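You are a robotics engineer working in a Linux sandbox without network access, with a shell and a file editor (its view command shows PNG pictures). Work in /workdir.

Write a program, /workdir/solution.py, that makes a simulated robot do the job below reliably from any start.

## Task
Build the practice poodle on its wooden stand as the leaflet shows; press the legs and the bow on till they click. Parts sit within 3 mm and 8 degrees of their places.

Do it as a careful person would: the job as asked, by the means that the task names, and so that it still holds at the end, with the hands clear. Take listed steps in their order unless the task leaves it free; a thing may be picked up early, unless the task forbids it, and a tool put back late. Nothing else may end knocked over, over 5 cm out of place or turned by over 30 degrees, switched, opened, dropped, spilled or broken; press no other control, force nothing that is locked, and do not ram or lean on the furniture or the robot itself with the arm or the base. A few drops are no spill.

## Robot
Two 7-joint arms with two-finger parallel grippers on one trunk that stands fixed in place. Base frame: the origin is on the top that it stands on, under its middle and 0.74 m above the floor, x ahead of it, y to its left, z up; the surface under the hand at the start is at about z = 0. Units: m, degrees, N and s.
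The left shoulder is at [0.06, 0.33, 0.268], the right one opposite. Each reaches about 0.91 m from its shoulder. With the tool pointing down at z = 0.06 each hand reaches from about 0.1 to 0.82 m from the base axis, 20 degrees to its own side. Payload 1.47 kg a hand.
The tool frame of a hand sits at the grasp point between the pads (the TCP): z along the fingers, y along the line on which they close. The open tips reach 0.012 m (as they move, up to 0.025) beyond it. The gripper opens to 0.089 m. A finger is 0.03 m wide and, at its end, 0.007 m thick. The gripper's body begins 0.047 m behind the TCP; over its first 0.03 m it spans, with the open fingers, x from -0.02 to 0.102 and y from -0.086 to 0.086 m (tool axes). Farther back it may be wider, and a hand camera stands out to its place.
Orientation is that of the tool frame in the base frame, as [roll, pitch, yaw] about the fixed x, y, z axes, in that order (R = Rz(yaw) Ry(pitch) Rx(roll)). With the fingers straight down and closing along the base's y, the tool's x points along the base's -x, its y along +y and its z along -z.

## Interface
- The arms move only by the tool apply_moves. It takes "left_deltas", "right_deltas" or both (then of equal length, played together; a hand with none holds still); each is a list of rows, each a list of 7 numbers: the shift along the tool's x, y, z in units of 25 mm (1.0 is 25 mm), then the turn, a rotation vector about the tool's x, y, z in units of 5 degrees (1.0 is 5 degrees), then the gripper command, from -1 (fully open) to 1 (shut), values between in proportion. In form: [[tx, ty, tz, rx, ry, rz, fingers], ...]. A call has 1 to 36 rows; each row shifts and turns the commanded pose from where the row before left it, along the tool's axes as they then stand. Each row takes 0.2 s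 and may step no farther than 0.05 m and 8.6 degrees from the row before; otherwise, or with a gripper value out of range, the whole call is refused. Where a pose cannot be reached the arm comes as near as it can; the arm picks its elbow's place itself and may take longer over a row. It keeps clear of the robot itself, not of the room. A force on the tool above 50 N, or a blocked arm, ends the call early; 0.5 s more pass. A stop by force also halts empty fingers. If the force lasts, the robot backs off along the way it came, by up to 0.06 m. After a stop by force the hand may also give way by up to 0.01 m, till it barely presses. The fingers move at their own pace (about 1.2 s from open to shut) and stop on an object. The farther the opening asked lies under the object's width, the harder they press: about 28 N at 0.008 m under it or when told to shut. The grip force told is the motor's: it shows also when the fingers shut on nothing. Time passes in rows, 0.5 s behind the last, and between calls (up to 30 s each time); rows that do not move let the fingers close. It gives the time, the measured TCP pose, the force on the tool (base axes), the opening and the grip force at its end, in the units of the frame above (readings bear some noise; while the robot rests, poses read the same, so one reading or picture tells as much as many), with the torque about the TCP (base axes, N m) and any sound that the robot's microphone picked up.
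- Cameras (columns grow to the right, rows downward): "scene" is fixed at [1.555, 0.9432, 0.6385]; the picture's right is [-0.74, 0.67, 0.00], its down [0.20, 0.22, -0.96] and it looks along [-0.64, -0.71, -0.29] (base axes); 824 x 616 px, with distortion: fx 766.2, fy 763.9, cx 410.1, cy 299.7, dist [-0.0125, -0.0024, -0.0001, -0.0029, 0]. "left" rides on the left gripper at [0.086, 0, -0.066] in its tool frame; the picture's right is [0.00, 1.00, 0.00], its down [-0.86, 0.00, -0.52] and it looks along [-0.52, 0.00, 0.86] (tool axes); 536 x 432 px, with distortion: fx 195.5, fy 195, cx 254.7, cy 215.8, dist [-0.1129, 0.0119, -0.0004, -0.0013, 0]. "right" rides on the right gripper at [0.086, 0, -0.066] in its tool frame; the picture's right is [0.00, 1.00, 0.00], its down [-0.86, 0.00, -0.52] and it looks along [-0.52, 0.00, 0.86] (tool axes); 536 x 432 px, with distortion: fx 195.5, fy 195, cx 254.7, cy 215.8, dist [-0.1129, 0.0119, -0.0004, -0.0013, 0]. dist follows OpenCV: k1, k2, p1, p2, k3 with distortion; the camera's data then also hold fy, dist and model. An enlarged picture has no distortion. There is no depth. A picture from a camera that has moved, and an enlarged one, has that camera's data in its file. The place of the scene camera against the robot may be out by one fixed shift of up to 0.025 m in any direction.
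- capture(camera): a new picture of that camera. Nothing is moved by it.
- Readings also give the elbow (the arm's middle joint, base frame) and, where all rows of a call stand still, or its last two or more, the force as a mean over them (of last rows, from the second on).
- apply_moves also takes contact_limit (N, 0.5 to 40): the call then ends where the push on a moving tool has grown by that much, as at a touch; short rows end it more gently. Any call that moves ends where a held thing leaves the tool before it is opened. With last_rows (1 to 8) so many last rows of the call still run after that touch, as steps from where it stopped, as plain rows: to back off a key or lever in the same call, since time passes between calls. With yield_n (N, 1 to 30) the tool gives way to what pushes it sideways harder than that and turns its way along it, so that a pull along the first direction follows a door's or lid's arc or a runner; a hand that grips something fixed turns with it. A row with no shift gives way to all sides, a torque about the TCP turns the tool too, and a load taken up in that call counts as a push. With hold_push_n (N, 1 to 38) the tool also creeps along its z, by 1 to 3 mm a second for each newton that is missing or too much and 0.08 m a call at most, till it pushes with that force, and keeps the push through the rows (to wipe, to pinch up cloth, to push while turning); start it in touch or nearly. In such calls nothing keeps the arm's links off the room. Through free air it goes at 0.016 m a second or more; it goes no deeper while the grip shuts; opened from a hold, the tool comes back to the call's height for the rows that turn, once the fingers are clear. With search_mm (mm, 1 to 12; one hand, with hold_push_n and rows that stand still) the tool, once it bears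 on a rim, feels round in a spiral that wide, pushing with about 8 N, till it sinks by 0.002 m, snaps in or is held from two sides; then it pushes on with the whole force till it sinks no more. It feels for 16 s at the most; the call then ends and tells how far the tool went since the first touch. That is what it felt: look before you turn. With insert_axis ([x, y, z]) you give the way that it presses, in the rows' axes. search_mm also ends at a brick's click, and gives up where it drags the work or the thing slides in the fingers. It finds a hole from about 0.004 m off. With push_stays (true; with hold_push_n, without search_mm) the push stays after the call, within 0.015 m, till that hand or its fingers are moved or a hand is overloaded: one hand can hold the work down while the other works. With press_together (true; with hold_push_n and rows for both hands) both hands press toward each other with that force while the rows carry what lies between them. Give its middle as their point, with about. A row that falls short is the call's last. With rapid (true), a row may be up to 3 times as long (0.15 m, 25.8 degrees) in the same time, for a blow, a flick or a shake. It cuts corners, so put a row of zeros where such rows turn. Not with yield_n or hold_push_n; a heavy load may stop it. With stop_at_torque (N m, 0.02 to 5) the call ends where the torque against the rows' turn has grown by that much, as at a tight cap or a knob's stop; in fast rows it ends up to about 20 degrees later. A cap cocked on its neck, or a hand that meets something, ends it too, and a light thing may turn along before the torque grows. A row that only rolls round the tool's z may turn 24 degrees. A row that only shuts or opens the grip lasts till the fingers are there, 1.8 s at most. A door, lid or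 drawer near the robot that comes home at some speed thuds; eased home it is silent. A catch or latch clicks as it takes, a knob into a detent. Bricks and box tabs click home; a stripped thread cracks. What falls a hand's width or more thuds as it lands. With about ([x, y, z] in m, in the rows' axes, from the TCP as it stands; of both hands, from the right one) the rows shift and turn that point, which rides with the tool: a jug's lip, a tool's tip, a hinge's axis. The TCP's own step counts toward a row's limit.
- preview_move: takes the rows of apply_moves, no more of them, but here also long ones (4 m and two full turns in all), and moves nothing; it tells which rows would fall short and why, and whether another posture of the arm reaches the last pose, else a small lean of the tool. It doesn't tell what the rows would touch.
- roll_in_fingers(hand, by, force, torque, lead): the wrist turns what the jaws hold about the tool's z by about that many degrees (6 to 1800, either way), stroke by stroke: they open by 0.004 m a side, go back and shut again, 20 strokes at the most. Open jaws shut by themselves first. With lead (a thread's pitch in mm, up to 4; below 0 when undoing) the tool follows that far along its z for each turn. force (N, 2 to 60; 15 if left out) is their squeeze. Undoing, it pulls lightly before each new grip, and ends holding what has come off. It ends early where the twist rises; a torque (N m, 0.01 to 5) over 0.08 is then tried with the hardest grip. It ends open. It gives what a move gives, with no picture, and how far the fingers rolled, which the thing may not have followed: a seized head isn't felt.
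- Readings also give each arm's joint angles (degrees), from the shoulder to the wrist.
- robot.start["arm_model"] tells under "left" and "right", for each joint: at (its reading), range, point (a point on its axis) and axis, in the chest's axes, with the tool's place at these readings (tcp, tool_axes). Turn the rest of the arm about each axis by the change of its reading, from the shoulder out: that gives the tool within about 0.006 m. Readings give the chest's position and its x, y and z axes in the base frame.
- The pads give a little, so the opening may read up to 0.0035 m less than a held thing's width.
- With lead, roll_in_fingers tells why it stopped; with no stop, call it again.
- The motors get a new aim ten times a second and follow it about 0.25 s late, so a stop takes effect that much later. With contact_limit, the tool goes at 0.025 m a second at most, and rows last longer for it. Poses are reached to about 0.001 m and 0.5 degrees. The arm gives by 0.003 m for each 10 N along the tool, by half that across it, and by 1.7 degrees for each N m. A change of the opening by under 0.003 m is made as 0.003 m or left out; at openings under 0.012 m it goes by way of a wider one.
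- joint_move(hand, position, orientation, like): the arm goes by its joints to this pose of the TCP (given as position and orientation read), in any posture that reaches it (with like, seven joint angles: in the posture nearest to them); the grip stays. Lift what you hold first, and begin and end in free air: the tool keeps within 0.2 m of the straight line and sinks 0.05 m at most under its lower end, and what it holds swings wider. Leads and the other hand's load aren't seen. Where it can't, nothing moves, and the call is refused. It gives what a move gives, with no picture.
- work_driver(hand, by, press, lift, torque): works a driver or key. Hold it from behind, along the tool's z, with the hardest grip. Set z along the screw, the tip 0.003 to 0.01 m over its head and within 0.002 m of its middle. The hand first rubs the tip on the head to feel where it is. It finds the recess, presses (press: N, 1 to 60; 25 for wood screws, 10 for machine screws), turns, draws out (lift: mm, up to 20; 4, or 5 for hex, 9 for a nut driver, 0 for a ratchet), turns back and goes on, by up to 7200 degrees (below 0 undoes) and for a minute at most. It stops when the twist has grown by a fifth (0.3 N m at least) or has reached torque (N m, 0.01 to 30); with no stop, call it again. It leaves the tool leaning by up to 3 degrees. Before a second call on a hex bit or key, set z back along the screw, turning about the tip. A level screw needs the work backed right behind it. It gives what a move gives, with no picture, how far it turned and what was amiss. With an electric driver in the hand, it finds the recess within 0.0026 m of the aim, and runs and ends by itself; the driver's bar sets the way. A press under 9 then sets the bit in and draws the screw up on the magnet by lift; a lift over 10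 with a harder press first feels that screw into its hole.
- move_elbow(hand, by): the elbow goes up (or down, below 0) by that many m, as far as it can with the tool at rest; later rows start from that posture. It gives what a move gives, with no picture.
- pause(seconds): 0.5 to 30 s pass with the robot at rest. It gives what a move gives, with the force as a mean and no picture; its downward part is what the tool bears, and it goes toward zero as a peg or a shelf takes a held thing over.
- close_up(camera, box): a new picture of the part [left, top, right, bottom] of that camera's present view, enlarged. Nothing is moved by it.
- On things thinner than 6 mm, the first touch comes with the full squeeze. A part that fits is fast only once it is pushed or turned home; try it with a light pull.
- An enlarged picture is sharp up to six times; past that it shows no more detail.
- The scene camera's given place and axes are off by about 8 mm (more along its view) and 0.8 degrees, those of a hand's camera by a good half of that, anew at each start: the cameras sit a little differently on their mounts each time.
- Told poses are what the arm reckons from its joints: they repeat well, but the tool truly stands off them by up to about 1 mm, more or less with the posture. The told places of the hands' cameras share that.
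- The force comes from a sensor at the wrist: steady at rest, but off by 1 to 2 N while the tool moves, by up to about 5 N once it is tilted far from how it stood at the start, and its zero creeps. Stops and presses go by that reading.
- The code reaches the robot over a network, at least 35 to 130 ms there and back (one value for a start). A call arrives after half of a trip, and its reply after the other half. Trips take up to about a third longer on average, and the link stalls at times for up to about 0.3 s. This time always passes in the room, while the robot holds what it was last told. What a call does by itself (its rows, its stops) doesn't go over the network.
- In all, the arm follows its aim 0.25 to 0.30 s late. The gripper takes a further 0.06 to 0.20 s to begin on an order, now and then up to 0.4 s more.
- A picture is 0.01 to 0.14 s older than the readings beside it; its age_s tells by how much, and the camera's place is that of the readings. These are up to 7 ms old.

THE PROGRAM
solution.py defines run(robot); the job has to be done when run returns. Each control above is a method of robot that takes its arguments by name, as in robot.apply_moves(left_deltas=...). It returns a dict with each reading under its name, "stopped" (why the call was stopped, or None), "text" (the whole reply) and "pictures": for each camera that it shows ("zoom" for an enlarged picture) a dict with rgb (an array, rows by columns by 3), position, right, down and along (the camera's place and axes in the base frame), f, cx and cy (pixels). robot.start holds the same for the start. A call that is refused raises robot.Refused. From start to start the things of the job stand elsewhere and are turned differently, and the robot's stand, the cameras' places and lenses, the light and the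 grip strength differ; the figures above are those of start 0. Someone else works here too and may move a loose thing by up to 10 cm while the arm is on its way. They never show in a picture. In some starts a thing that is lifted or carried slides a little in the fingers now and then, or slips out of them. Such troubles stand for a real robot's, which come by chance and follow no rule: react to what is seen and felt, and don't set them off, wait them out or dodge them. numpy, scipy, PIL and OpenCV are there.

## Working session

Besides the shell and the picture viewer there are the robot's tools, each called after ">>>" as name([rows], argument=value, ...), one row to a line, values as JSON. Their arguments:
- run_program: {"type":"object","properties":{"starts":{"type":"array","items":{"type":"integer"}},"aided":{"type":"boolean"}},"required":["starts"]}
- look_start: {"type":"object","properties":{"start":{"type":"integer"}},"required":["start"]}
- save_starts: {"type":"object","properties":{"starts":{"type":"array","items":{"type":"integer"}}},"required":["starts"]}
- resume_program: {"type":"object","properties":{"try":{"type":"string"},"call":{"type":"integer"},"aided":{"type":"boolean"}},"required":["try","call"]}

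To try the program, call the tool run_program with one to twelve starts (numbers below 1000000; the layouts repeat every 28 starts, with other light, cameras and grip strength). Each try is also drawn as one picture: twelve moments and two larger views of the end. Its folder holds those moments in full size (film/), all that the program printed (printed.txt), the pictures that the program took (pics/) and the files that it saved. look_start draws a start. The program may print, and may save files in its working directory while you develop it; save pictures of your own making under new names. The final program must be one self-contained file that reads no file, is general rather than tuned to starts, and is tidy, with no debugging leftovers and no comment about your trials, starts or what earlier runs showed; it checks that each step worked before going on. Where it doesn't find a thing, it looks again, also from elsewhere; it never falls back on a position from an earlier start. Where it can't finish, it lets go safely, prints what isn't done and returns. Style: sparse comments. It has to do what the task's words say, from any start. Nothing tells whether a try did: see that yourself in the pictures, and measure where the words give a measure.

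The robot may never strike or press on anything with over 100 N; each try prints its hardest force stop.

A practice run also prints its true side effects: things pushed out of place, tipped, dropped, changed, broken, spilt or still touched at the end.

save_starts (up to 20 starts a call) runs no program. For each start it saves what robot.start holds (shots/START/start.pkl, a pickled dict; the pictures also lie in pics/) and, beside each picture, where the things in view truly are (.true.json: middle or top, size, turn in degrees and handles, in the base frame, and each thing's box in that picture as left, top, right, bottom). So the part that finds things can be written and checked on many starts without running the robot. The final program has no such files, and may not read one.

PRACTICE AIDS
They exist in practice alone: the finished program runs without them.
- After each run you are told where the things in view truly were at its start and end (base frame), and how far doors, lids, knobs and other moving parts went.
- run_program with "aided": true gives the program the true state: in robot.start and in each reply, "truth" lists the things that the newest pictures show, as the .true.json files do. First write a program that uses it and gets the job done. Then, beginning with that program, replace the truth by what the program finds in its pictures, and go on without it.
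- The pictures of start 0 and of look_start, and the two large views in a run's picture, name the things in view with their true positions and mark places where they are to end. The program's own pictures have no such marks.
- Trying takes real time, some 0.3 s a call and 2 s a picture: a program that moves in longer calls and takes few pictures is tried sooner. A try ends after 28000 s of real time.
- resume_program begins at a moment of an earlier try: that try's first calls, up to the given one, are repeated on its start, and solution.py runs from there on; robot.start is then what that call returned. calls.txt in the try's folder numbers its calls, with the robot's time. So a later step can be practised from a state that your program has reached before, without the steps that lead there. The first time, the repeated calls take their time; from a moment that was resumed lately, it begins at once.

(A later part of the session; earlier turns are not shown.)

```bash
cd /workdir && ls && ls shots | head -100 && wc -l src/*.py && cat dev/build.py
```

```text
dev
pics
runs
shots
solution.py
src
start0
v
0
1
10
11
12
13
14
15
16
17
18
19
2
20
21
22
23
24
25
26
27
3
4
5
5001
5002
5003
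5004
5005
5006
5007
5008
5009
5010
5011
5012
5013
5014
5015
5016
5017
5018
5019
5020
5021
5022
5023
5024
5025
5026
5027
5028
5029
5030
5031
5032
5033
5034
5035
5036
5037
5038
5039
5040
5041
5042
5043
5044
5045
5046
5047
5048
5049
5050
5051
5052
5053
5054
5055
5056
5057
5058
5059
5060
5061
5062
5063
5064
5065
5066
5067
5068
5069
5070
5071
5072
5073
5074
5075
5076
   67 src/a_base.py
  241 src/b_shapes.py
  298 src/c_vision.py
  235 src/d_arm.py
  130 src/e_plan.py
  323 src/f_bench.py
  309 src/g_build.py
   12 src/z_run.py
 1615 total
import glob,sys,re,base64,pickle
src=''.join(open(f).read() for f in sorted(glob.glob('/workdir/src/[a-z]_*.py')))
if 'final' in sys.argv:
    src=re.sub(r'(?m)^ *(dbg|mark|snap)\(.*\n','',src)
else:
    for a in sys.argv[1:]:
        if a.endswith('.pkl'):
            raw=open(a,'rb').read(); print('resume at call',pickle.loads(raw)['call'])
            src+='''
def restore(robot):
    import base64
    d=_pk.loads(base64.b64decode(%r)); b=Builder.__new__(Builder); T=lambda t:Thing(KINDS[t[0]],t[1],t[2])
    init=Arm.__init__
    def fake(a,r,side): a.__dict__.update(d['arms'][side]); a.robot=r; a.heard=''; a.gripping=False; a.station=at_height(a.shoulder+[420,0,0],420),tool_axes(0,10)
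    Arm.__init__=fake; b.__init__(robot)
    b.stand=T(d['stand']); b.loose=[T(t) for t in d['loose']]; b.trays={k:Tray(**t) for k,t in d['trays'].items()}; b.done=d['done']; _N[0]=d['call']; b.last=d['last']; b.busy=b.arms.get(d['busy'])
    return b
def run(robot):
    b=restore(robot); b.build(); b.park()
'''%base64.b64encode(raw)
        if a.endswith('.py'): src+='\n'+open(a).read()
    src+=open('/workdir/dev/debug.py').read()
open('/workdir/solution.py','w').write(src); compile(src,'s','exec'); print(len(src.splitlines()),'lines')
```

```bash
cd /workdir && cat src/a_base.py src/b_*.py src/c_*.py
```

```text
"""Builds the practice poodle on its stand, in the order of the leaflet.

Lengths are in millimetres and angles in degrees; the robot's metres are converted where they come in or go out.
"""
from contextlib import suppress
from dataclasses import dataclass, field, replace
from functools import cached_property, lru_cache
from itertools import permutations, product

import cv2
import numpy as np
from scipy.optimize import least_squares
from scipy.spatial import ConvexHull
from scipy.spatial.distance import cdist
from scipy.spatial.transform import Rotation

UP = np.array([0.0, 0.0, 1.0])


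class Failed(Exception):
    """A step did not work out."""


TROUBLES = Failed, ValueError, cv2.error


def turn(axis, degrees):
    return cv2.Rodrigues(np.eye(3)["xyz".index(axis)] * np.radians(degrees))[0]


def toward(degrees):
    return turn("z", degrees)[:, 0]


def bearing(v):
    return float(np.degrees(np.arctan2(v[1], v[0])))


def wrap(degrees):
    return (degrees + 180) % 360 - 180


def apart(a, b):
    return float(np.hypot(a[0] - b[0], a[1] - b[1]))


def unit(v):
    return v / max(np.linalg.norm(v), 1e-9)


def at_height(p, z):
    return np.array([p[0], p[1], z], float)


def rotvec(R):
    return Rotation.from_matrix(R).as_rotvec(degrees=True)


def rotation(vector):
    return cv2.Rodrigues(np.radians(np.asarray(vector, float)))[0]


def tool_axes(heading, lean=0.0):
    """Fingers down with the camera toward heading; a positive lean lifts the camera."""
    return turn("z", heading) @ np.diag([1.0, -1.0, -1.0]) @ turn("y", lean)


# ---------------------------------------------------------------- shapes

@dataclass
class Piece:
    """A convex piece of a shape. A flat face shows only from the side given by facing."""
    points: np.ndarray
    coloured: bool = True
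    facing: int = 0


def circles(profile, x=0.0, y=0.0):
    a = np.linspace(0, 2 * np.pi, 32, endpoint=False)
    return np.vstack([np.c_[x + r * np.cos(a), y + r * np.sin(a), np.full(32, h)] for r, h in profile])


def lump(*profile, x=0.0, y=0.0, coloured=True):
    return [Piece(circles(profile, x, y), coloured)]


def face(r, h, x=0.0, y=0.0, coloured=False, facing=1):
    return [Piece(circles([(r, h)], x, y), coloured, facing)]


def block(half_x, half_y, low, high, x=0.0, coloured=False):
    corners = [(x + i * half_x, j * half_y, h) for i in (-1, 1) for j in (-1, 1) for h in (low, high)]
    return [Piece(np.array(corners, float), coloured)]


def pin(r, low, top, x=0.0, y=0.0):
    return (lump((r, low), (r, top - 1.2), x=x, y=y, coloured=False)
            + lump((r, top - 1.2), (r - 1.2, top), x=x, y=y, coloured=False) + face(r - 1.2, top, x, y))


def barrel(h, *profile, coloured):
    return [Piece(circles(profile)[:, [2, 0, 1]] + h * UP, coloured)]


def wing(side):
    outline = [(5, 5.6, 5), (5, 10.6, 5), (20, 0.8, 6.3), (18, 19.3, 6.3), (23.5, 10, 6.3)]
    return [Piece(np.array([(s * t, side * y, h) for y, h, t in outline for s in (-1, 1)], float))]


LEG_PLACES = [(48, 20), (-48, 20), (48, -20), (-48, -20)]
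HIP_PLACES = [(-38.2, 15.5), (-38.2, -15.5)]
EAR_PLACES = [(0, 34), (0, -34)]
TAIL_X, NECK_X = -71.3, 52.0
ARM_BASE = [(81 if z < 140 else 70, z) for z in range(0, 341, 12)]
TRAY_FLOOR, TRAY_RIM = 4.0, 14.0
TRAY_PEGS = {"left": [(-20, -15, 14), (-20, -70, 14), (-100, -58, 14), (-100, -62, 14)],
             "right": [(-20, 85, 14), *((110, y, 18) for y in (-80, -25, 30, 85))]}

STAND = block(100, 60, 0, 18, coloured=True) + sum((pin(4, 18, 38, x, y) for x, y in LEG_PLACES), [])
LEG_TOP = face(8, 84, coloured=True) + pin(4, 85, 97)
LEG = lump((12.5, 0), (13.5, 5), (13.2, 10), (11, 15.5)) + lump((8, 15.5), (8, 84)) + LEG_TOP
TAIL_TOP = face(6.3, 42, coloured=True) + pin(3, 42, 55)
TAIL = lump((6.5, 0), (6.5, 41)) + TAIL_TOP
HIP_PINS = [face(10.5, 63, x, y) + pin(3, 63, 74, x, y) for x, y in HIP_PLACES]
TAIL_PIN = face(7, 61, TAIL_X) + pin(3, 61, 76, TAIL_X)
NECK_TOP = face(10, 104, NECK_X) + block(6, 4, 105, 119, NECK_X) + block(4.8, 2.8, 120, 120, NECK_X)
TORSO = (sum((lump((8, 0), (9.5, 10), (9.5, 25), x=x, y=y, coloured=False) for x, y in LEG_PLACES), [])
         + barrel(38, (8, -77), (19, -67), (24, -45), (21, -10), coloured=False)
         + barrel(38, (24, -10), (29, 10), (30, 45), (22, 70), (8, 79), coloured=True))
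BODY = (TORSO + sum(HIP_PINS, TAIL_PIN) + face(16, 69, NECK_X)
        + lump((10, 69), (10, 104), x=NECK_X, coloured=False) + NECK_TOP)
EAR_PINS = [pin(3, 4, 22, x, y) for x, y in EAR_PLACES]
HEAD_PIN = pin(3, 40, 73)
HEAD = (sum(EAR_PINS, block(4, 38.5, 0, 4)) + barrel(17, (11.5, 15), (10, 33), (7.3, 49), coloured=False)
        + barrel(17, (4.8, 49), (4.8, 52), (2, 54), coloured=False)
        + lump((15, 1), (21, 9), (22.8, 20), (21, 31), (14, 40)) + face(13, 40) + HEAD_PIN)
ANKLE = lump((14.3, 0), (18.1, 5), (19.1, 13.5), (18, 22), (14.1, 27)) + face(8.7, 26.5)
BALL = lump((8.5, 0), (15.7, 4), (18.6, 12.6), (18.5, 19), (14.8, 28), (7.5, 32))
ROSETTE = lump((11, 0), (15.3, 2.5), (15.6, 10), (12.1, 17), (6.5, 20))
RUFF = lump((21.5, 0), (28.7, 5.4), (29.8, 11.5), (28.2, 17.6), (21.6, 23)) + face(19, 23) + face(10.6, 22.5)
TOPKNOT = lump((16.5, 0), (23.7, 5.4), (24.5, 11), (23, 16.6), (16.7, 22)) + face(14, 22) + face(3.5, 21.5)
COLLAR = lump((16.5, 0), (16.5, 10.5)) + face(12, 11, coloured=True) + face(10.5, 9.5)
EAR = lump((9, 0), (12.5, 5), (13.1, 13), (12.6, 23), (9.6, 35), (6.2, 41))
BOW = (lump((6.7, 0), (6.7, 14), (5, 16)) + wing(1) + wing(-1) + face(3.3, 0, facing=-1))


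def skin(corners, spacing):
    """Points spread over the convex hull of the corners."""
    a, b, c = corners[ConvexHull(corners, qhull_options="QJ").simplices].transpose(1, 0, 2)
    areas = np.linalg.norm(np.cross(b - a, c - a), axis=1) / 2
    random = np.random.default_rng(0)
    picked = random.choice(len(areas), int(6 * areas.sum() / spacing ** 2) + 1, p=areas / areas.sum())
    u, v, w = random.dirichlet([1, 1, 1], len(picked)).T[..., None]
    points = np.vstack([corners, u * a[picked] + v * b[picked] + w * c[picked]])
    return points[np.unique(np.floor(points / spacing), axis=0, return_index=True)[1]]


@dataclass(eq=False)
class Kind:
    """A kind of part, with mark as its sharpest feature.

    It is put on held across width at one of the heights in grips; spare gives more (x, height, width) to shift it by.
    """
    name: str
    shape: list
    colour: str
    mark: list = None
    side: str = "right"
    width: float = 0.0
    grips: tuple = ()
    round: bool = True
    reversible: bool = False
    grain: float = 1.25
    spare: tuple = ()

    @cached_property
    def points(self):
        return np.vstack([skin(piece.points, 3.0) for piece in self.shape])

    @cached_property
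    def height(self):
        return max(piece.points[:, 2].max() for piece in self.shape)

    @cached_property
    def radius(self):
        return float(np.hypot(*self.points[:, :2].T).max())

    @cached_property
    def size(self):
        return max(self.radius, self.height / 2)

    @cached_property
    def rest(self):
        """How the part is turned when it rests on a flat surface."""
        return turn("y", 90 * (self.name == "bow"))


KINDS = {kind.name: kind for kind in (
    Kind("stand", STAND, "wood", round=False),
    Kind("leg", LEG, "tan", LEG_TOP, "right", 16, (56,), spare=((0, 36, 16), (0, 74, 16), (0, 8, 27))),
    Kind("ankle pompom", ANKLE, "pink", ANKLE[-1:], "right", 34, (17, 13.5), reversible=True),
    Kind("body", BODY, "fur", sum(HIP_PINS, TAIL_PIN) + NECK_TOP, "right", 56, (34,), round=False, grain=3,
         spare=((NECK_X, 90, 20),)),
    Kind("hip rosette", ROSETTE, "fur", None, "right", 27, (9,)),
    Kind("tail", TAIL, "tan", TAIL_TOP, "right", 13, (28,), spare=((0, 14, 13),)),
    Kind("tail pompom", BALL, "pink", None, "right", 33, (13, 17)),
    Kind("neck ruff", RUFF, "fur", RUFF[-1:], "left", 55, (10, 17), reversible=True),
    Kind("collar", COLLAR, "blue", COLLAR, "left", 33, (8.5, 5.5), reversible=True),
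    Kind("head", HEAD, "fur", sum(EAR_PINS, pin(3, 62, 73)), "left", 6, (50, 60), round=False, grain=2,
         spare=((0, 22, 42),)),
    Kind("ear", EAR, "pink", None, "left", 22, (14, 22)),
    Kind("topknot", TOPKNOT, "fur", TOPKNOT[-1:], "left", 45, (10, 17), reversible=True),
    Kind("bow", BOW, "red", BOW, "left", 47, (10,), round=False, grain=1.5),
)}


@dataclass
class Step:
    """Where a part goes, in the stand's frame (x toward the head), and the peg that it goes over."""
    kind: Kind
    seat: tuple
    peg: list
    clicks: bool = False

    @property
    def points(self):
        return np.vstack([piece.points for piece in self.peg])

    @property
    def rise(self):
        """How far the peg stands above the seat."""
        return self.points[:, 2].max() - self.seat[2]


def shifted(shape, *offset):
    return [replace(piece, points=piece.points + offset) for piece in shape]


STEPS = [
    *(Step(KINDS["leg"], (x, y, 18), pin(4, 18, 38, x, y), clicks=True) for x, y in LEG_PLACES),
    *(Step(KINDS["ankle pompom"], (x, y, 34), shifted(LEG_TOP, x, y, 18)) for x, y in LEG_PLACES),
    Step(KINDS["body"], (0, 0, 103), sum((shifted(LEG_TOP, x, y, 18) for x, y in LEG_PLACES if x < 0), [])),
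    *(Step(KINDS["hip rosette"], (x, y, 166), shifted(peg, 0, 0, 103)) for (x, y), peg in zip(HIP_PLACES, HIP_PINS)),
    Step(KINDS["tail"], (TAIL_X, 0, 164), shifted(TAIL_PIN, 0, 0, 103)),
    Step(KINDS["tail pompom"], (TAIL_X, 0, 206), shifted(TAIL_TOP, TAIL_X, 0, 164)),
    Step(KINDS["neck ruff"], (NECK_X, 0, 172), shifted(NECK_TOP, 0, 0, 103)),
    Step(KINDS["collar"], (NECK_X, 0, 195), shifted(NECK_TOP, 0, 0, 103)),
    Step(KINDS["head"], (NECK_X, 0, 208), shifted(NECK_TOP, 0, 0, 103)),
    *(Step(KINDS["ear"], (NECK_X, y, 212), shifted(peg, NECK_X, 0, 208)) for (_, y), peg in zip(EAR_PLACES, EAR_PINS)),
    Step(KINDS["topknot"], (NECK_X, 0, 248), shifted(HEAD_PIN, NECK_X, 0, 208)),
    Step(KINDS["bow"], (NECK_X, 0, 270), face(4, 270, NECK_X) + pin(3, 268, 281, NECK_X), clicks=True),
]


@dataclass(eq=False)
class Thing:
    """A part with the pose of its own frame: the origin in the middle of its underside, z along its hole."""
    kind: Kind
    p: np.ndarray
    R: np.ndarray = field(default_factory=lambda: np.eye(3))
    score: float = 0.0

    def point(self, x, y, h):
        return self.p + self.R @ [x, y, h]

    @property
    def middle(self):
        return self.point(0, 0, self.kind.height / 2)

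    @property
    def yaw(self):
        return bearing(self.R[:, 0])

    @property
    def points(self):
        return self.p + self.kind.points @ self.R.T

    @property
    def upward(self):
        """Where the side points that is on top when the part rests."""
        return self.R @ self.kind.rest[2]

    @property
    def tilt(self):
        return float(np.degrees(np.arccos(np.clip(self.upward[2], -1, 1))))

    def righted(self, tilt=0.0):
        """The part turned back toward the way it rests, till so much tilt is left."""
        return self.turned(toward(bearing(self.upward) - 90) * (self.tilt - tilt))

    def raised(self, by):
        return replace(self, p=self.p + by * UP)

    def lowered(self, floor):
        return self.raised(floor - self.points[:, 2].min())

    def twins(self):
        """The poses in which the part is as good as in this one."""
        if not self.kind.round:
            return [replace(self, R=self.R @ turn("z", yaw)) for yaw in (0, 180)[:1 + (self.kind.name == "bow")]]
        poses = [self, self.turned(180 * self.R[:, 0])] if self.kind.reversible and self.tilt > 45 else [self]
        return [replace(t, R=t.R @ turn("z", bearing(t.R[2]) + yaw)) for t in poses for yaw in range(0, 360, 15)]

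    def turned(self, vector):
        R = rotation(vector)
        return replace(self, p=self.middle + R @ (self.p - self.middle), R=R @ self.R)


# ---------------------------------------------------------------- seeing

INKS = [tuple(255 * ((code >> bit) & 1) for bit in range(4)) for code in (1, 2, 4, 8, 3, 12, 5, 10, 6, 9)]


def blur(image, sigma):
    return cv2.GaussianBlur(image, (0, 0), sigma)


def above(value, level, softness):
    return np.clip((value - level) / (2 * softness) + 0.5, 0, 1)


def gradients(image):
    gx, gy = (cv2.Sobel(image, cv2.CV_32F, i, 1 - i, scale=0.125) for i in (1, 0))
    ones = np.ones((1, 1 if image.ndim == 2 else image.shape[2]), np.float32)
    return [cv2.transform(m, ones) for m in (gx * gx, gx * gy, gy * gy)]


def edges(image, noise):
    """Edge directions as doubled angles, of about unit length on any clear edge whatever its contrast."""
    xx, xy, yy = gradients(blur(image, 1.0))
    scale = (np.sqrt(xx + yy) + 1e-6) * (1.5 * np.sqrt(blur(xx + yy, 2.5)) + noise)
    return np.dstack([(xx - yy) / scale, 2 * xy / scale])


def off_line(points, a, b):
    """How near the points come to the line through a and b."""
    return np.linalg.norm(np.cross(points - a, unit(b - a)), axis=1).min()


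def summit(a, b, c):
    return float(np.clip(0.5 * (a - c) / min(a - 2 * b + c, -1e-9), -1, 1))


class View:
    """A picture without distortion, with the camera's pose put right by mount and its colours by white."""

    def __init__(self, picture, mount, white):
        self.rgb, self.white = picture["rgb"], white
        self.f, self.centre = picture["f"], np.array([picture["cx"], picture["cy"]])
        u, _, vt = np.linalg.svd(np.array([picture["right"], picture["down"], picture["along"]]).T)
        self.told = np.array(picture["position"]) * 1000, u @ vt
        self.layers = {}
        self.remount(mount)

    def remount(self, mount):
        position, axes = self.told
        self.eye, self.axes = position + axes @ mount[:3], axes @ rotation(mount[3:])

    def pixel(self, points):
        q = (points - self.eye) @ self.axes
        return q[..., :2] / np.maximum(q[..., 2:], 1.0) * self.f + self.centre

    def shows(self, point, margin=0):
        uv = self.pixel(point)
        return bool((uv > margin).all() and (uv < np.array(self.rgb.shape[1::-1]) - margin).all())

    def hides(self, thing, point):
        """Whether the line of sight to the point goes through the thing."""
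        return off_line(thing.points, self.eye, point) < 2

    def onto(self, points, z):
        rays = points - self.eye
        return self.eye + rays * (z - self.eye[2]) / np.minimum(rays[..., 2:], -1.0)

    @cached_property
    def tones(self):
        r, g, b = cv2.split(np.log(self.rgb.astype(np.float32) * np.float32(200 / self.white) + 8))
        return np.dstack([(r + g + b) / 3 - np.float32(np.log(208)), r - g, b - g])

    def colour(self, name):
        light, red, blue = cv2.split(blur(self.tones, 1.0))
        if name == "pink":
            return above(red, 0.2, 0.07) * above(blue - 0.25 * red, 0, 0.05)
        if name == "red":
            return above(red, 0.5, 0.12) * above(0.25 * red - blue, 0, 0.05) * above(blue + 0.3 * red, 0, 0.05)
        if name == "blue":
            return above(blue, 0.28, 0.07) * above(-red, 0.2, 0.07)
        if name == "tray":
            return above(blue - red, 0.1, 0.05) * above(-light, 0.25, 0.1)
        if name == "wood":
            return above(red - blue, 0.03, 0.06) * above(-light, 0.25, 0.12)
        plain = above(red - blue, -0.1, 0.05) * (1 - self.colour("pink")) * above(-red, -0.5, 0.1)
        if name == "tan":
            return plain * above(red - blue, 0.04, 0.08)
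        if name == "lit tan":
            return plain * above(red - blue, 0.05, 0.05) * above(light, -0.3, 0.12)
        xx, xy, yy = (blur(t, 2.0) for t in gradients(blur(self.tones[..., 0], 0.8)))
        rough = np.sqrt(np.maximum(xx + yy - np.hypot(xx - yy, 2 * xy), 0) / 2)
        return plain * above(rough, 0.008, 0.004)

    def patch(self, layer, middle, half, grain):
        """The layer as it falls on the level plane through middle, 2 * half + 1 cells of grain mm wide."""
        spread = grain * self.f / max(float((middle - self.eye) @ self.axes[:, 2]), 1.0)
        sigma = round(min(0.4 * spread, 6.0) * 2) / 2 if spread > 1.5 else 0
        if (layer, sigma) not in self.layers:
            image = self.tones if layer == "tones" else self.colour(layer)
            self.layers[layer, sigma] = blur(image, sigma) if sigma else image
        corner = middle - [half * grain, half * grain, 0] - self.eye
        lens = np.array([[self.f, 0, self.centre[0]], [0, self.f, self.centre[1]], [0, 0, 1]])
        warp = lens @ self.axes.T @ np.c_[[grain, 0, 0], [0, grain, 0], corner]
        border = cv2.BORDER_REPLICATE if layer == "tones" else cv2.BORDER_CONSTANT
        return cv2.warpPerspective(self.layers[layer, sigma], warp, (2 * half + 1,) * 2, borderMode=border,
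                                   flags=cv2.INTER_LINEAR | cv2.WARP_INVERSE_MAP)

    def stencil(self, thing, shape, grain):
        """How the shape would look from here: its middle and half width, its edges, its coloured and whole area."""
        side = np.sign(thing.R[:, 2] @ (self.eye - thing.p))
        pieces = [piece for piece in shape if piece.facing in (0, side)]
        clouds = [thing.p + piece.points @ thing.R.T for piece in pieces]
        points = np.vstack(clouds)
        middle = (points.min(0) + points.max(0)) / 2
        half = min(int(np.abs(self.onto(points, middle[2]) - middle).max() / grain) + 8, 500)
        size = 2 * half + 1
        drawing, area = np.zeros((3 * size, 3 * size, 4), np.uint8), np.zeros((3 * size, 3 * size, 2), np.uint8)
        for i, (piece, cloud) in enumerate(zip(pieces, clouds)):
            cells = (self.onto(cloud, middle[2]) - middle)[:, :2] / grain + half
            hull = cv2.convexHull(np.rint((3 * cells + 1) * 16).astype(np.int32))
            cv2.fillConvexPoly(drawing, hull, INKS[i % len(INKS)], shift=4)
            cv2.fillConvexPoly(area, hull, (255 * piece.coloured, 255), shift=4)
        drawing, area = (np.float32(cv2.resize(m, (size, size), interpolation=cv2.INTER_AREA)) for m in (drawing, area))
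        return middle, half, edges(drawing, 3.0), *cv2.split(area / 255)

    def scores(self, thing, reach, grain, shape=None):
        middle, half, lines, area, whole = self.stencil(thing, shape or thing.kind.shape, grain)
        wide = half + int(np.ceil(reach / grain)) + 1
        seen = edges(self.patch("tones", middle, wide, grain) * np.float32([1, 1.5, 1.5]), 0.012)
        score = cv2.matchTemplate(seen, lines, cv2.TM_CCORR) / (lines ** 2).sum()
        if shape is None:
            around = np.maximum(blur(whole, 6.0) - blur(whole, 2.0), 0)
            mask = area / (area.sum() + 1e-6) - around / (around.sum() + 1e-6)
            colour = "lit tan" if thing.kind.colour == "tan" and thing.tilt > 60 else thing.kind.colour
            tint = cv2.matchTemplate(self.patch(colour, middle, wide, grain), mask, cv2.TM_CCORR)
            score = 0.6 * score + 0.4 * tint
        return score

    def match(self, thing, reach, grain, shape=None):
        """The thing slid level by up to reach to where it fits best; with shape, by those edges alone."""
        score = self.scores(thing, reach, grain, shape)
        _, best, _, (i, j) = cv2.minMaxLoc(score[1:-1, 1:-1])
        cells = [i + summit(*score[j + 1, i:i + 3]), j + summit(*score[j:j + 3, i + 1])]
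        shift = (np.array(cells) + 1 - len(score) // 2) * grain
        return replace(thing, p=thing.p + [*shift, 0], score=best)

    def match_yaw(self, thing, step, grain, shape=None):
        """Climbs to the yaw that fits best."""
        def tried(degrees):
            return self.match(thing.turned(degrees * UP), 4 * grain, grain, shape)

        fits = {k: tried(k * step) for k in (-1, 0, 1)}
        for _ in range(8):
            best = max(fits, key=lambda k: fits[k].score)
            missing = {best - 1, best + 1} - set(fits)
            if not missing:
                return tried((best + summit(*(fits[best + k].score for k in (-1, 0, 1)))) * step)
            fits.update({k: tried(k * step) for k in missing})
        return best_of(fits.values())

    def details(self, thing):
        """Above 0 if a round part's ends show as they should from here, below 0 if they don't."""
        kind, merit = thing.kind, 0.0
        top = thing.point(0, 0, kind.height)
        over, under = thing.R[:, 2] @ unit(self.eye - top), thing.R[:, 2] @ unit(thing.p - self.eye)
        if kind.round and not kind.reversible and under > 0.3:
            hole = self.match(thing, 5, 0.4, face(3.1, 0, facing=0))
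            merit += 2 * under * (hole.score - 0.4 - 0.03 * apart(hole.p, thing.p))
        if kind.colour == "tan" and self.shows(top):
            merit += self.match(thing, 3, 0.5, kind.mark).score - 0.3
        elif not kind.mark and over > 0.3:
            light = self.patch("tones", top, 20, 0.5)[..., 0]
            rough = np.abs(light - blur(light, 1.0))
            merit += over * (0.75 - min(rough[14:27, 14:27].mean() / (rough.mean() + 1e-6), 1))
        return merit

    def scan(self, model, centre, reach, grain, yaws=(0,), most=6):
        """The best places within reach of centre for a thing that lies like the model."""
        tall = np.ptp((model.kind.points @ model.R.T)[:, 2])
        tiles = int(np.ceil(reach * tall / (5 * grain * self.eye[2])))
        offsets = (np.arange(tiles) * 2 + 1 - tiles) * reach / tiles
        peaks = []
        for dx, dy, yaw in product(offsets, offsets, yaws):
            guess = model.turned(yaw * UP)
            guess.p = guess.p + at_height(centre - guess.middle, 0) + [dx, dy, 0]
            score = self.scores(guess, reach / tiles, grain)
            for j, i in np.argwhere((score == cv2.dilate(score, np.ones((9, 9)))) & (score > 0.15)):
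                shift = np.array([i - len(score) // 2, j - len(score) // 2, 0]) * grain
                peaks.append(replace(guess, p=guess.p + shift, score=float(score[j, i])))
        found = [self.match(peak, 4 * grain, grain) for peak in distinct(peaks, most)]
        if len(yaws) > 1:
            return distinct([self.match_yaw(thing, (yaws[1] - yaws[0]) / 3, grain) for thing in found], most)
        return distinct([self.match(thing, 2 * grain, grain) for thing in found], most)


def best_of(things):
    return max(things, key=lambda thing: thing.score)


def distinct(things, most):
    kept = []
    for thing in sorted(things, key=lambda t: -t.score):
        if len(kept) < most and all(apart(thing.middle, t.middle) > max(thing.kind.radius, 15) for t in kept):
            kept.append(thing)
    return kept


def triangulate(views, thing, reach, grain):
    """The thing moved to where all the views agree that it is."""
    fits = [view.match(thing, reach, grain) for view in views]
    rays = [unit(fit.middle - view.eye) for view, fit in zip(views, fits)]
    across = [np.eye(3) - np.outer(ray, ray) for ray in rays]
    weighted = [max(fit.score, 0.05) ** 3 * a for a, fit in zip(across, fits)]
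    middle = np.linalg.solve(sum(weighted), sum(a @ view.eye for a, view in zip(weighted, views)))
    misses = np.array([np.linalg.norm(a @ (middle - fit.middle)) for a, fit in zip(across, fits)])
    scores = [fit.score + 0.4 * view.details(fit) for view, fit in zip(views, fits)] - 0.03 * misses / grain
    return replace(thing, p=thing.p + middle - thing.middle, score=float(np.maximum(scores, 0).mean()))


def fit_pose(views, guess, floor):
    """The pose of a part near the guess, however it lies."""
    kind = guess.kind
    grain = float(np.clip(kind.size / 30, 0.6, 2))

    def climb(best, free, cell, steps):
        best = triangulate(views, best, 6 * cell, cell)
        for step in steps:
            for _ in range(4):
                axes = best.R.T[:2 if kind.round else 3] if free else UP[None]
                tried = best_of(triangulate(views, best.turned(step * a), 4 * cell, cell) for a in (*axes, *-axes))
                if tried.score <= best.score:
                    break
                best = tried
        return best

    def search(turns, free, most):
        starts = [triangulate(views, guess.turned(rotvec(R @ guess.R.T)).lowered(floor), 30, 2 * grain) for R in turns]
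        rough = best_of(climb(start, free, grain, (10, 5)) for start in sorted(starts, key=lambda t: -t.score)[:most])
        return replace(climb(rough, free, min(grain, 0.8), (3, 1.5)), score=rough.score)

    spins = [0] if kind.round else range(0, 360, 30)
    resting = search([turn("z", spin) @ kind.rest for spin in spins], False, 4)
    lies = [turn("z", side) @ turn("y", tilt) for tilt in np.linspace(0, 180, 9)[:5 if kind.reversible else 9]
            for side in np.linspace(0, 360, int(16 * np.sin(np.radians(tilt))) + 1, endpoint=False)]
    tumbled = search([lie @ turn("z", spin) for lie in lies for spin in spins], True, 10)
    dbg("fit", resting.score, resting.points[:, 2].min() - floor, tumbled.score)
    if resting.score > tumbled.score - 0.04 and abs(resting.points[:, 2].min() - floor) < 3:
        return resting.lowered(floor)
    return min(tumbled.twins(), key=lambda twin: twin.tilt)


def table_white(view, centre):
    """The colour in which this camera shows the bare table."""
    grid = np.linspace(-200, 200, 60)
    uv = np.rint(view.pixel(centre + np.array(list(product(grid, grid, [0]))))).astype(int)
    uv = uv[((uv >= 0) & (uv < view.rgb.shape[1::-1])).all(1)]
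    samples = blur(view.rgb, 1.0)[uv[:, 1], uv[:, 0]].astype(float)
    light = samples.sum(1)
    return np.median(samples[light >= np.percentile(light, 65)], axis=0)


@dataclass
class Tray:
    centre: np.ndarray
    axes: np.ndarray
    half: np.ndarray

    def inset(self, p):
        """How far p lies inside the tray's edge."""
        return (self.half - np.abs((p - self.centre) @ self.axes)[..., :2]).min(-1)

    @property
    def corners(self):
        return self.centre + np.array([(*(self.half * s), 0) for s in product((-1, 1), (-1, 1))]) @ self.axes.T


def find_trays(view, centre, reach, grain):
    half = int(reach / grain)
    mask = np.uint8(view.patch("tray", at_height(centre, TRAY_RIM - 1), half, grain) > 0.5)
    mask = cv2.morphologyEx(mask, cv2.MORPH_CLOSE, np.ones((3, 3)))
    solid = np.zeros_like(mask)
    cv2.drawContours(solid, cv2.findContours(mask, cv2.RETR_EXTERNAL, cv2.CHAIN_APPROX_SIMPLE)[0], -1, 1, -1)
    disc = cv2.getStructuringElement(cv2.MORPH_ELLIPSE, (int(25 / grain) * 2 + 1,) * 2)
    trays = []
    for outline in cv2.findContours(cv2.morphologyEx(solid, cv2.MORPH_OPEN, disc), cv2.RETR_EXTERNAL,
                                    cv2.CHAIN_APPROX_NONE)[0]:
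        middle, size, yaw = cv2.minAreaRect(outline)
        if 200 < min(size) * grain and max(size) * grain < 380:
            yaw = (yaw + 90 * (size[0] < size[1]) + 90) % 180 - 90
            edge = at_height(centre, 0) + np.c_[outline[:, 0] - half, np.zeros(len(outline))] * grain

            def tray(x):
                return Tray(at_height(x, 0), turn("z", x[2]), x[3:])

            guess = np.r_[centre[:2] + (np.array(middle) - half) * grain, yaw, np.sort(size)[::-1] * grain / 2]
            trays.append(tray(least_squares(lambda x: tray(x).inset(edge), guess, loss="cauchy", f_scale=3).x))
    return trays
```

```bash
cd /workdir && cat src/d_*.py src/e_*.py
```

```text
# ---------------------------------------------------------------- moving

OPEN = 89.0


def fingertip(opening):
    """How far the fingertips reach beyond the TCP at this opening."""
    return float(np.sqrt(55 ** 2 - (opening / 2 - 9) ** 2)) - 30


def heading_of(R):
    return bearing(R[:, 1]) + 90


class Arm:
    def __init__(self, robot, side):
        start = robot.start
        self.robot, self.side = robot, side
        self.model = start["arm_model"][side]
        self.chest, self.chest_axes = np.array(start["chest position"]) * 1000, np.array(start["chest axes"]).T
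        self.shoulder = self.chest + self.chest_axes @ self.model["point"][0] * 1000
        self.station = at_height(self.shoulder + [420, 0, 0], 420), tool_axes(0, 10)
        self.heard, self.obstacles, self.neighbour = "", np.zeros((0, 3)), np.zeros((0, 3))
        self.read(start)
        self.aim, self.opening, self.width_gripped = (self.p, self.R), OPEN, OPEN
        self.mount, self.white = np.zeros(6), np.full(3, 200.0)
        picture = start["pictures"][side]
        self.lens = {key: picture[key] for key in ("f", "fy", "cx", "cy", "dist")}
        self.frame = np.array(picture["rgb"].shape[1::-1], float)
        view = View(picture, self.mount, self.white)
        self.camera, self.camera_axes = self.R.T @ (view.eye - self.p), self.R.T @ view.axes

    def read(self, reply):
        def reading(name):
            return np.array(reply[f"{self.side}_{name}"], float)

        self.p, self.width = reading("position") * 1000, float(reading("width")) * 1000
        self.R = Rotation.from_euler("xyz", reading("orientation"), degrees=True).as_matrix()
        self.force, self.joints, self.stopped = reading("force"), reading("joint angles"), reply["stopped"]
        self.gripping = reading("grasp_force") > 2.5 and self.width > 2.5
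        self.heard += str(reply.get("heard") or "")

    def forward(self, joints):
        R, t, axes, points = self.chest_axes, self.chest, [], []
        for axis, point, angle in zip(self.model["axis"], np.array(self.model["point"]) * 1000,
                                      joints - self.model["at"]):
            axes.append(R @ axis)
            points.append(R @ point + t)
            R = R @ rotation(np.array(axis) * angle)
            t = points[-1] - R @ point
        return R @ self.model["tcp"] * 1000 + t, R @ np.array(self.model["tool_axes"]).T, np.array(axes), points

    def links(self, joints):
        """Points along the upper arm, the forearm, the wrist, the camera's bracket and the foot."""
        tcp, R, axes, points = self.forward(joints)
        elbow = points[5] + axes[4] * (axes[4] @ (points[3] - points[5]))
        wrist, palm = tcp - 260 * R[:, 2], tcp - 50 * R[:, 2]
        return np.linspace([points[0], elbow, wrist, palm, points[0]],
                           [points[2], points[5], palm, tcp + R @ self.camera, at_height(points[0], 0)], 12, axis=1)

    def elbow_room(self, joints):
        """How far the forearm keeps from the obstacles."""
        return cdist(self.links(joints)[1], self.obstacles).min(initial=200) - 75

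    def is_free(self, joints):
        """Whether the arm keeps off the table, the wall, its own shoulder, the other arm and the obstacles."""
        links = self.links(joints)
        _, y, z = np.min(self.forward(joints)[3], axis=0)
        return (z > 110 and y > -abs(self.shoulder[1]) - 110 and np.linalg.norm(links[1, -1] - self.shoulder) > 125
                and cdist(np.vstack(links), self.neighbour).min(initial=200) > 150 and self.elbow_room(joints) > 15)

    def posture(self, p, R):
        """Joint angles that reach the pose with the elbow up and room to spare, or None.

        Where the right upper arm leans back, it is tucked inward, away from the wall and what hangs there.
        """
        low, high = np.array(self.model["range"], float).T + np.outer([1, -1], [5, 5, 5, 3, 5, 5, 12])
        low[[1, 3, 5]] = -55 if self.side == "right" else -80, 30, 12
        joints = np.array([self.azimuth(p) * self.model["axis"][0][2], 10, 0, 90, 0, 80, 0], float)
        for _ in range(60):
            tcp, axes_now, axes, points = self.forward(joints)
            tuck = np.clip((5 - joints[1]) / 20, 0, 1) * (self.side == "right")
            swivel = np.array([-tuck, 0, 1 - tuck, 0, 0, 0, 0])
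            angles = np.r_[300 * rotvec(R @ axes_now.T), 20 * (20 * tuck - swivel @ joints)]
            error = np.r_[p - tcp, np.radians(angles)]
            if np.linalg.norm(error) < 0.5:
                return joints if self.is_free(joints) else None
            J = np.vstack([np.cross(axes, tcp - points).T, 300 * axes.T, 20 * swivel])
            step = np.degrees(np.linalg.solve(J.T @ J + 10 * np.eye(7), J.T @ error))
            joints = np.clip(wrap(joints + step * min(1, 20 / np.abs(step).max())), low, high)
        return None

    def reaches(self, R, *places):
        return all(self.posture(p, R) is not None for p in places)

    def azimuth(self, p):
        return bearing(p - self.shoulder)

    def axes_along(self, p, line):
        """Fingers down at p, with the camera toward the easier end of a line of this bearing."""
        return tool_axes(self.azimuth(p) + (line - self.azimuth(p) + 90) % 180 - 90)

    def row(self, shift=(0, 0, 0), twist=(0, 0, 0)):
        return [float(v) for v in (*np.divide(shift, 25), *np.divide(twist, 5), 1 - 2 * self.opening / OPEN)]

    def rows(self, p, R, step, ease):
        p0, R0 = self.aim
        twist = rotvec(R0.T @ R)
        count = int(np.ceil(max(np.linalg.norm(p - p0) / step, np.linalg.norm(twist) / 8, 0.1)))
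        shares = np.r_[0.3, 0.65, np.ones(count - 1), 0.6, 0.25] if ease and count > 1 else np.ones(count)
        rows = []
        for t in np.cumsum(shares) / shares.sum():
            here, axes = self.aim
            self.aim = p0 + t * (p - p0), R0 @ rotation(t * twist)
            rows.append(self.row(axes.T @ (self.aim[0] - here), rotvec(axes.T @ self.aim[1])))
        return rows

    def call(self, name, **arguments):
        try:
            return getattr(self.robot, name)(**arguments)
        except self.robot.Refused as refusal:
            raise Failed(f"{name} was refused: {refusal}") from refusal

    def play(self, rows, **options):
        """True if all rows ran."""
        for first in range(0, len(rows), 36):
            self.read(self.call("apply_moves", **{f"{self.side}_deltas": rows[first:first + 36]}, **options))
            if self.stopped:
                self.aim = self.p, self.R
                return False
        return True

    def move(self, *way, step=40):
        """Moves through free air along positions or (position, axes) pairs."""
        rows = []
        for stop in way:
            p, R = stop if isinstance(stop, tuple) else (stop, self.aim[1])
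            rows += self.rows(p, R, step, ease=True)
        self.play(rows)
        self.check_arrival()

    def feel(self, p, step, limit):
        """Moves toward p till something is touched; True if nothing was."""
        return self.play(self.rows(p, self.aim[1], step, ease=False), contact_limit=limit)

    def search(self):
        """Feels round for the hole under the held part, pushing straight down."""
        self.play([self.row()] * 3, hold_push_n=9, search_mm=6, insert_axis=(-self.R[2]).tolist())
        self.aim = self.p, self.R
        self.feel(self.p - 4 * UP, 1, 2)

    def press(self, forces):
        """Pushes straight down on what the hand touches, with each force in turn, till it clicks or gives way.

        The arm bends under the load, also sideways, so the aim is led to where no push to the side is left.
        """
        def tip():
            return self.p + self.R[:, 2] * fingertip(self.width)

        tcp, _, axes, points = self.forward(self.joints)
        levers = np.cross(axes, tcp - points) / 1000
        give = 1.8 * levers.T @ levers + 0.15 * np.outer(UP, UP)
        (start, R), zero, touch = self.aim, self.force - UP, tip()
        for force in forces:
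            step = 0.7 * at_height(touch - tip(), 0) + give @ (self.force - zero - force * UP)
            ran = self.play(self.rows(self.aim[0] + step / max(np.linalg.norm(step) / 8, 1), R, 2.5, ease=False))
            dbg("press", force, self.force - zero, tip() - touch, self.aim[0] - start)
            if not ran or "snap" in self.heard or tip()[2] < touch[2] - 5:
                break
        self.play(self.rows(start + tip() - touch, R, 8, ease=False))

    def swing(self, p, R):
        """Goes by the joints into the plain posture for the pose, in stages if it can't be done in one."""
        joints = self.posture(p, R)
        if joints is None:
            raise Failed(f"out of the {self.side} arm's reach")
        try:
            self.joint_move(p, R, joints)
        except Failed:
            for between in np.linspace(self.joints, joints, 5)[1:-1]:
                self.joint_move(*self.forward(between)[:2], between)
                self.check_arrival()
            self.joint_move(p, R, joints)
        self.check_arrival()

    def joint_move(self, p, R, joints):
        roll, yaw = np.arctan2(R[2, 1], R[2, 2]), np.arctan2(R[1, 0], R[0, 0])
        if abs(R[2, 0]) > 1 - 1e-9:
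            roll, yaw = 0.0, np.arctan2(-R[0, 1], R[1, 1])
        orientation = np.degrees([roll, -np.arcsin(np.clip(R[2, 0], -1, 1)), yaw])
        self.read(self.call("joint_move", hand=self.side, position=(p / 1000).tolist(),
                            orientation=orientation.tolist(), like=joints.tolist()))
        self.aim = p, R

    def check_arrival(self):
        if self.stopped or np.linalg.norm(self.p - self.aim[0]) > 6:
            self.aim = self.p, self.R
            raise Failed(self.stopped or f"the {self.side} arm fell short")

    def grip(self, opening):
        self.opening = float(np.clip(opening, 0, OPEN))
        self.play([self.row()])
        self.width_gripped = self.width

    @property
    def holding(self):
        """Whether the fingers still have the part by the place where they took it."""
        return self.gripping and self.width > 0.75 * self.width_gripped

    def pixels(self, points, p, R):
        """Where the points show in the camera's plain picture, with the tool in this pose."""
        eye = self.camera + self.camera_axes @ self.mount[:3]
        q = ((points - p) @ R - eye) @ self.camera_axes @ rotation(self.mount[3:])
        flat = q[..., :2] / np.maximum(q[..., 2:], 1.0)
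        r2 = np.minimum((flat ** 2).sum(-1, keepdims=True), 4.0)
        flat *= 1 + self.lens["dist"][0] * r2 + self.lens["dist"][1] * r2 ** 2
        return np.clip(flat * [self.lens["f"], self.lens["fy"]] + [self.lens["cx"], self.lens["cy"]], 0, self.frame)

    def would_see(self, spot, p, R):
        """Whether the spot is in the camera's view from this pose, and not behind the gripper's body."""
        x, _, z = R.T @ (spot - p) - self.camera
        return self.pixels(spot, p, R)[1] > 25 and bearing((z, -x)) < 65

    def look(self, target=None, radius=0.0, tall=0.4):
        """An enlarged picture of all within radius of the target (times tall, up and down), or the whole view."""
        low, high = np.zeros(2), self.frame
        if target is not None:
            uv = self.pixels(target + radius * circles([(1, 0), (0.7, tall), (0.7, -tall)]), self.p, self.R)
            size = self.frame * max((np.ptp(uv, axis=0) / self.frame).max(), 1 / 6)
            low = np.clip((uv.min(0) + uv.max(0) - size) / 2, 0, self.frame - size)
            high = np.minimum(low + size, self.frame)
        reply = self.call("close_up", camera=self.side, box=[*low.tolist(), *high.tolist()])
        return View(reply["pictures"]["zoom"], self.mount, self.white)


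# ---------------------------------------------------------------- planning

SLACK = 9.0


def hand_boxes(opening):
    """One half of the hand as boxes in the tool frame, each given by its low and its high corner."""
    gap, tip, knuckle = opening / 2, fingertip(opening), 54 + 0.39 * opening
    return np.array([[(-15, gap, tip - 41), (15, gap + 6.5, tip)],
                     [(-8, gap, tip - 41), (8, gap + 13.5, tip - 9)],
                     [(-12, gap + 4, -70), (12, (gap + 15 + knuckle) / 2, tip - 44)],
                     [(-12, gap + 15, -70), (12, knuckle, -31 - 0.3 * opening)],
                     [(-27, 0, -90), (27, 53, -47)],
                     [(78, 0, -95), (108, 15, -62)],
                     [(-57, 0, -290), (45, 50, -85)]], float)


def clearance(points, p, R, boxes):
    """The distance, up to 25, from the points to the boxes of a tool in this pose."""
    q = (points - p) @ R
    q[:, 1] = np.abs(q[:, 1])
    q = q[((q > boxes[:, 0].min(0) - 25) & (q < boxes[:, 1].max(0) + 25)).all(1)]
    outside = np.maximum(np.maximum(boxes[:, :1] - q, q - boxes[:, 1:]), 0)
    return float(np.sqrt((outside ** 2).sum(2).min(initial=25 ** 2)))


def lowest(p, R, boxes):
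    slope = np.stack([R[..., 2, 0], -abs(R[..., 2, 1]), R[..., 2, 2]], axis=-1)
    return p[..., 2] + (boxes * slope[..., None, None, :]).min(-2).sum(-1).min(-1)


@dataclass
class Hold:
    """A part's pose in the tool frame. Only an exact hold is good for putting the part on the poodle."""
    kind: Kind
    p: np.ndarray
    R: np.ndarray
    width: float
    cost: float
    exact: bool

    def thing(self, p, R):
        return Thing(self.kind, p + R @ self.p, R @ self.R)

    def tool(self, thing):
        """The tool's pose at which the held part lies like the thing."""
        axes = thing.R @ self.R.T
        return thing.p - axes @ self.p, axes

    @cached_property
    def points(self):
        return self.p + self.kind.points @ self.R.T

    @cached_property
    def boxes(self):
        points = np.c_[self.points[:, 0], np.abs(self.points[:, 1]), self.points[:, 2]]
        return np.vstack([hand_boxes(self.width), [[points.min(0), points.max(0)]]])


@lru_cache(maxsize=None)
def holds(kind):
    """All the ways to hold this kind of part."""
    x, ways = 0, [(tool_axes(0), kind.width, True)]
    if kind.name == "body":
        x, ways = 8, [(tool_axes(180), kind.width, True), (tool_axes(0), kind.width, False)]
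    if kind.name == "head":
        ways = [(tool_axes(heading), kind.width, heading % 90 == 0) for heading in range(0, 360, 30)]
    if kind.name == "bow":
        ways = [(tool_axes(0, 90) @ turn("z", roll), 19 if roll % 180 else kind.width, roll == 0)
                for roll in range(0, 360, 90)]
    grips = [(x, height, *way) for way, height in product(ways, kind.grips)]
    grips += [(x, height, tool_axes(heading), width, False)
              for (x, height, width), heading in product(kind.spare, [0] if kind.round else range(0, 360, 30))]
    found = []
    for (x, height, axes, width, exact), lean, offset, depth in product(
            grips, range(-180, 180, 12), (0, -6, 6, -10, 10), (6, 4.5, 3, 1, -2)):
        R = axes @ turn("y", lean)
        p = [x, 0, height] - R @ [offset, 0, fingertip(width) - depth]
        cost = abs(lean) / 6 + abs(offset) / 4 + (6 - depth) / 2 + min(abs(height - kind.grips[0]) / 2, 5)
        exact = exact and depth >= 3 and (0 if kind.name == "body" else -36) <= lean <= 36
        found.append(Hold(kind, -R.T @ p, R.T, width, cost + 5 * max(3 - depth, 0) ** 2, exact))
    return sorted(found, key=lambda hold: hold.cost)


def best_pose(arm, hold, things, room, floor, most=np.inf):
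    """The cheapest of the things' poses for the arm to come down to with this hold, and its cost."""
    if not things or most <= 0:
        return None, most
    boxes, best, options = hand_boxes(hold.width + SLACK), None, []
    every = Thing(hold.kind, np.array([thing.p for thing in things]), np.array([thing.R for thing in things]))
    places, turns = hold.tool(every)
    spare = lowest(places, turns, np.vstack([boxes, hand_boxes(hold.width)])) - floor(every.middle)
    for k in np.flatnonzero((turns[:, 2, 2] < 0.1) & (spare > 1.2)):
        p, R = places[k], turns[k]
        twist = abs(wrap(heading_of(R) - arm.azimuth(p)))
        options.append((twist / 50 + max(twist - 120, 0) / 10 + 10 * abs(R[2, 1]), p, R, things[k]))
    for cost, p, R, thing in sorted(options, key=lambda option: option[0]):
        if cost >= most:
            break
        gap = 25
        for rise in (0, 15, 35, 60):
            gap = min(gap, clearance(room, p + rise * UP, R, boxes)) if gap > 0.5 else 0
        cost += max(8 - gap, 0) / 2 + 3 * max(4 - gap, 0)
        joints = arm.posture(p, R) if gap > 0.5 and cost < most else None
        if joints is not None and arm.reaches(R, p + (hold.kind.height / 2 + 55) * UP):
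            cost += max(joints[3] - 148, 0) / 3 + 8 * (not arm.reaches(R, p + (hold.kind.height / 2 + 100) * UP))
            if cost < most:
                most, best = cost, thing
    return best, most


def plan_move(thing, choices, room, floor):
    """The best arm and hold that take the thing to a goal, with that goal and its rank; None if there is none.

    Each choice is an arm, what it costs to use it, and lists of goals by rank; rank 0 needs an exact hold.
    """
    plan, most, twins = None, np.inf, thing.twins()
    for hold, (arm, handicap, ranks) in product(holds(thing.kind), choices):
        costs = {rank: hold.cost + handicap + 60 * rank for rank in range(not hold.exact, len(ranks)) if ranks[rank]}
        twin, first = best_pose(arm, hold, twins, room, floor, most - min(costs.values())) if costs else (None, 0)
        if twin and clearance(hold.points, 0, np.eye(3), hand_boxes(hold.width + SLACK)) > 1:
            p, R = hold.tool(twin)
            hold = replace(hold, p=R.T @ (thing.p - p), R=R.T @ thing.R)
            for rank, cost in costs.items():
                goal, second = best_pose(arm, hold, ranks[rank], room, floor, most - cost - first)
                if goal:
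                    plan, most = (arm, hold, goal, rank), cost + first + second
    return plan
```

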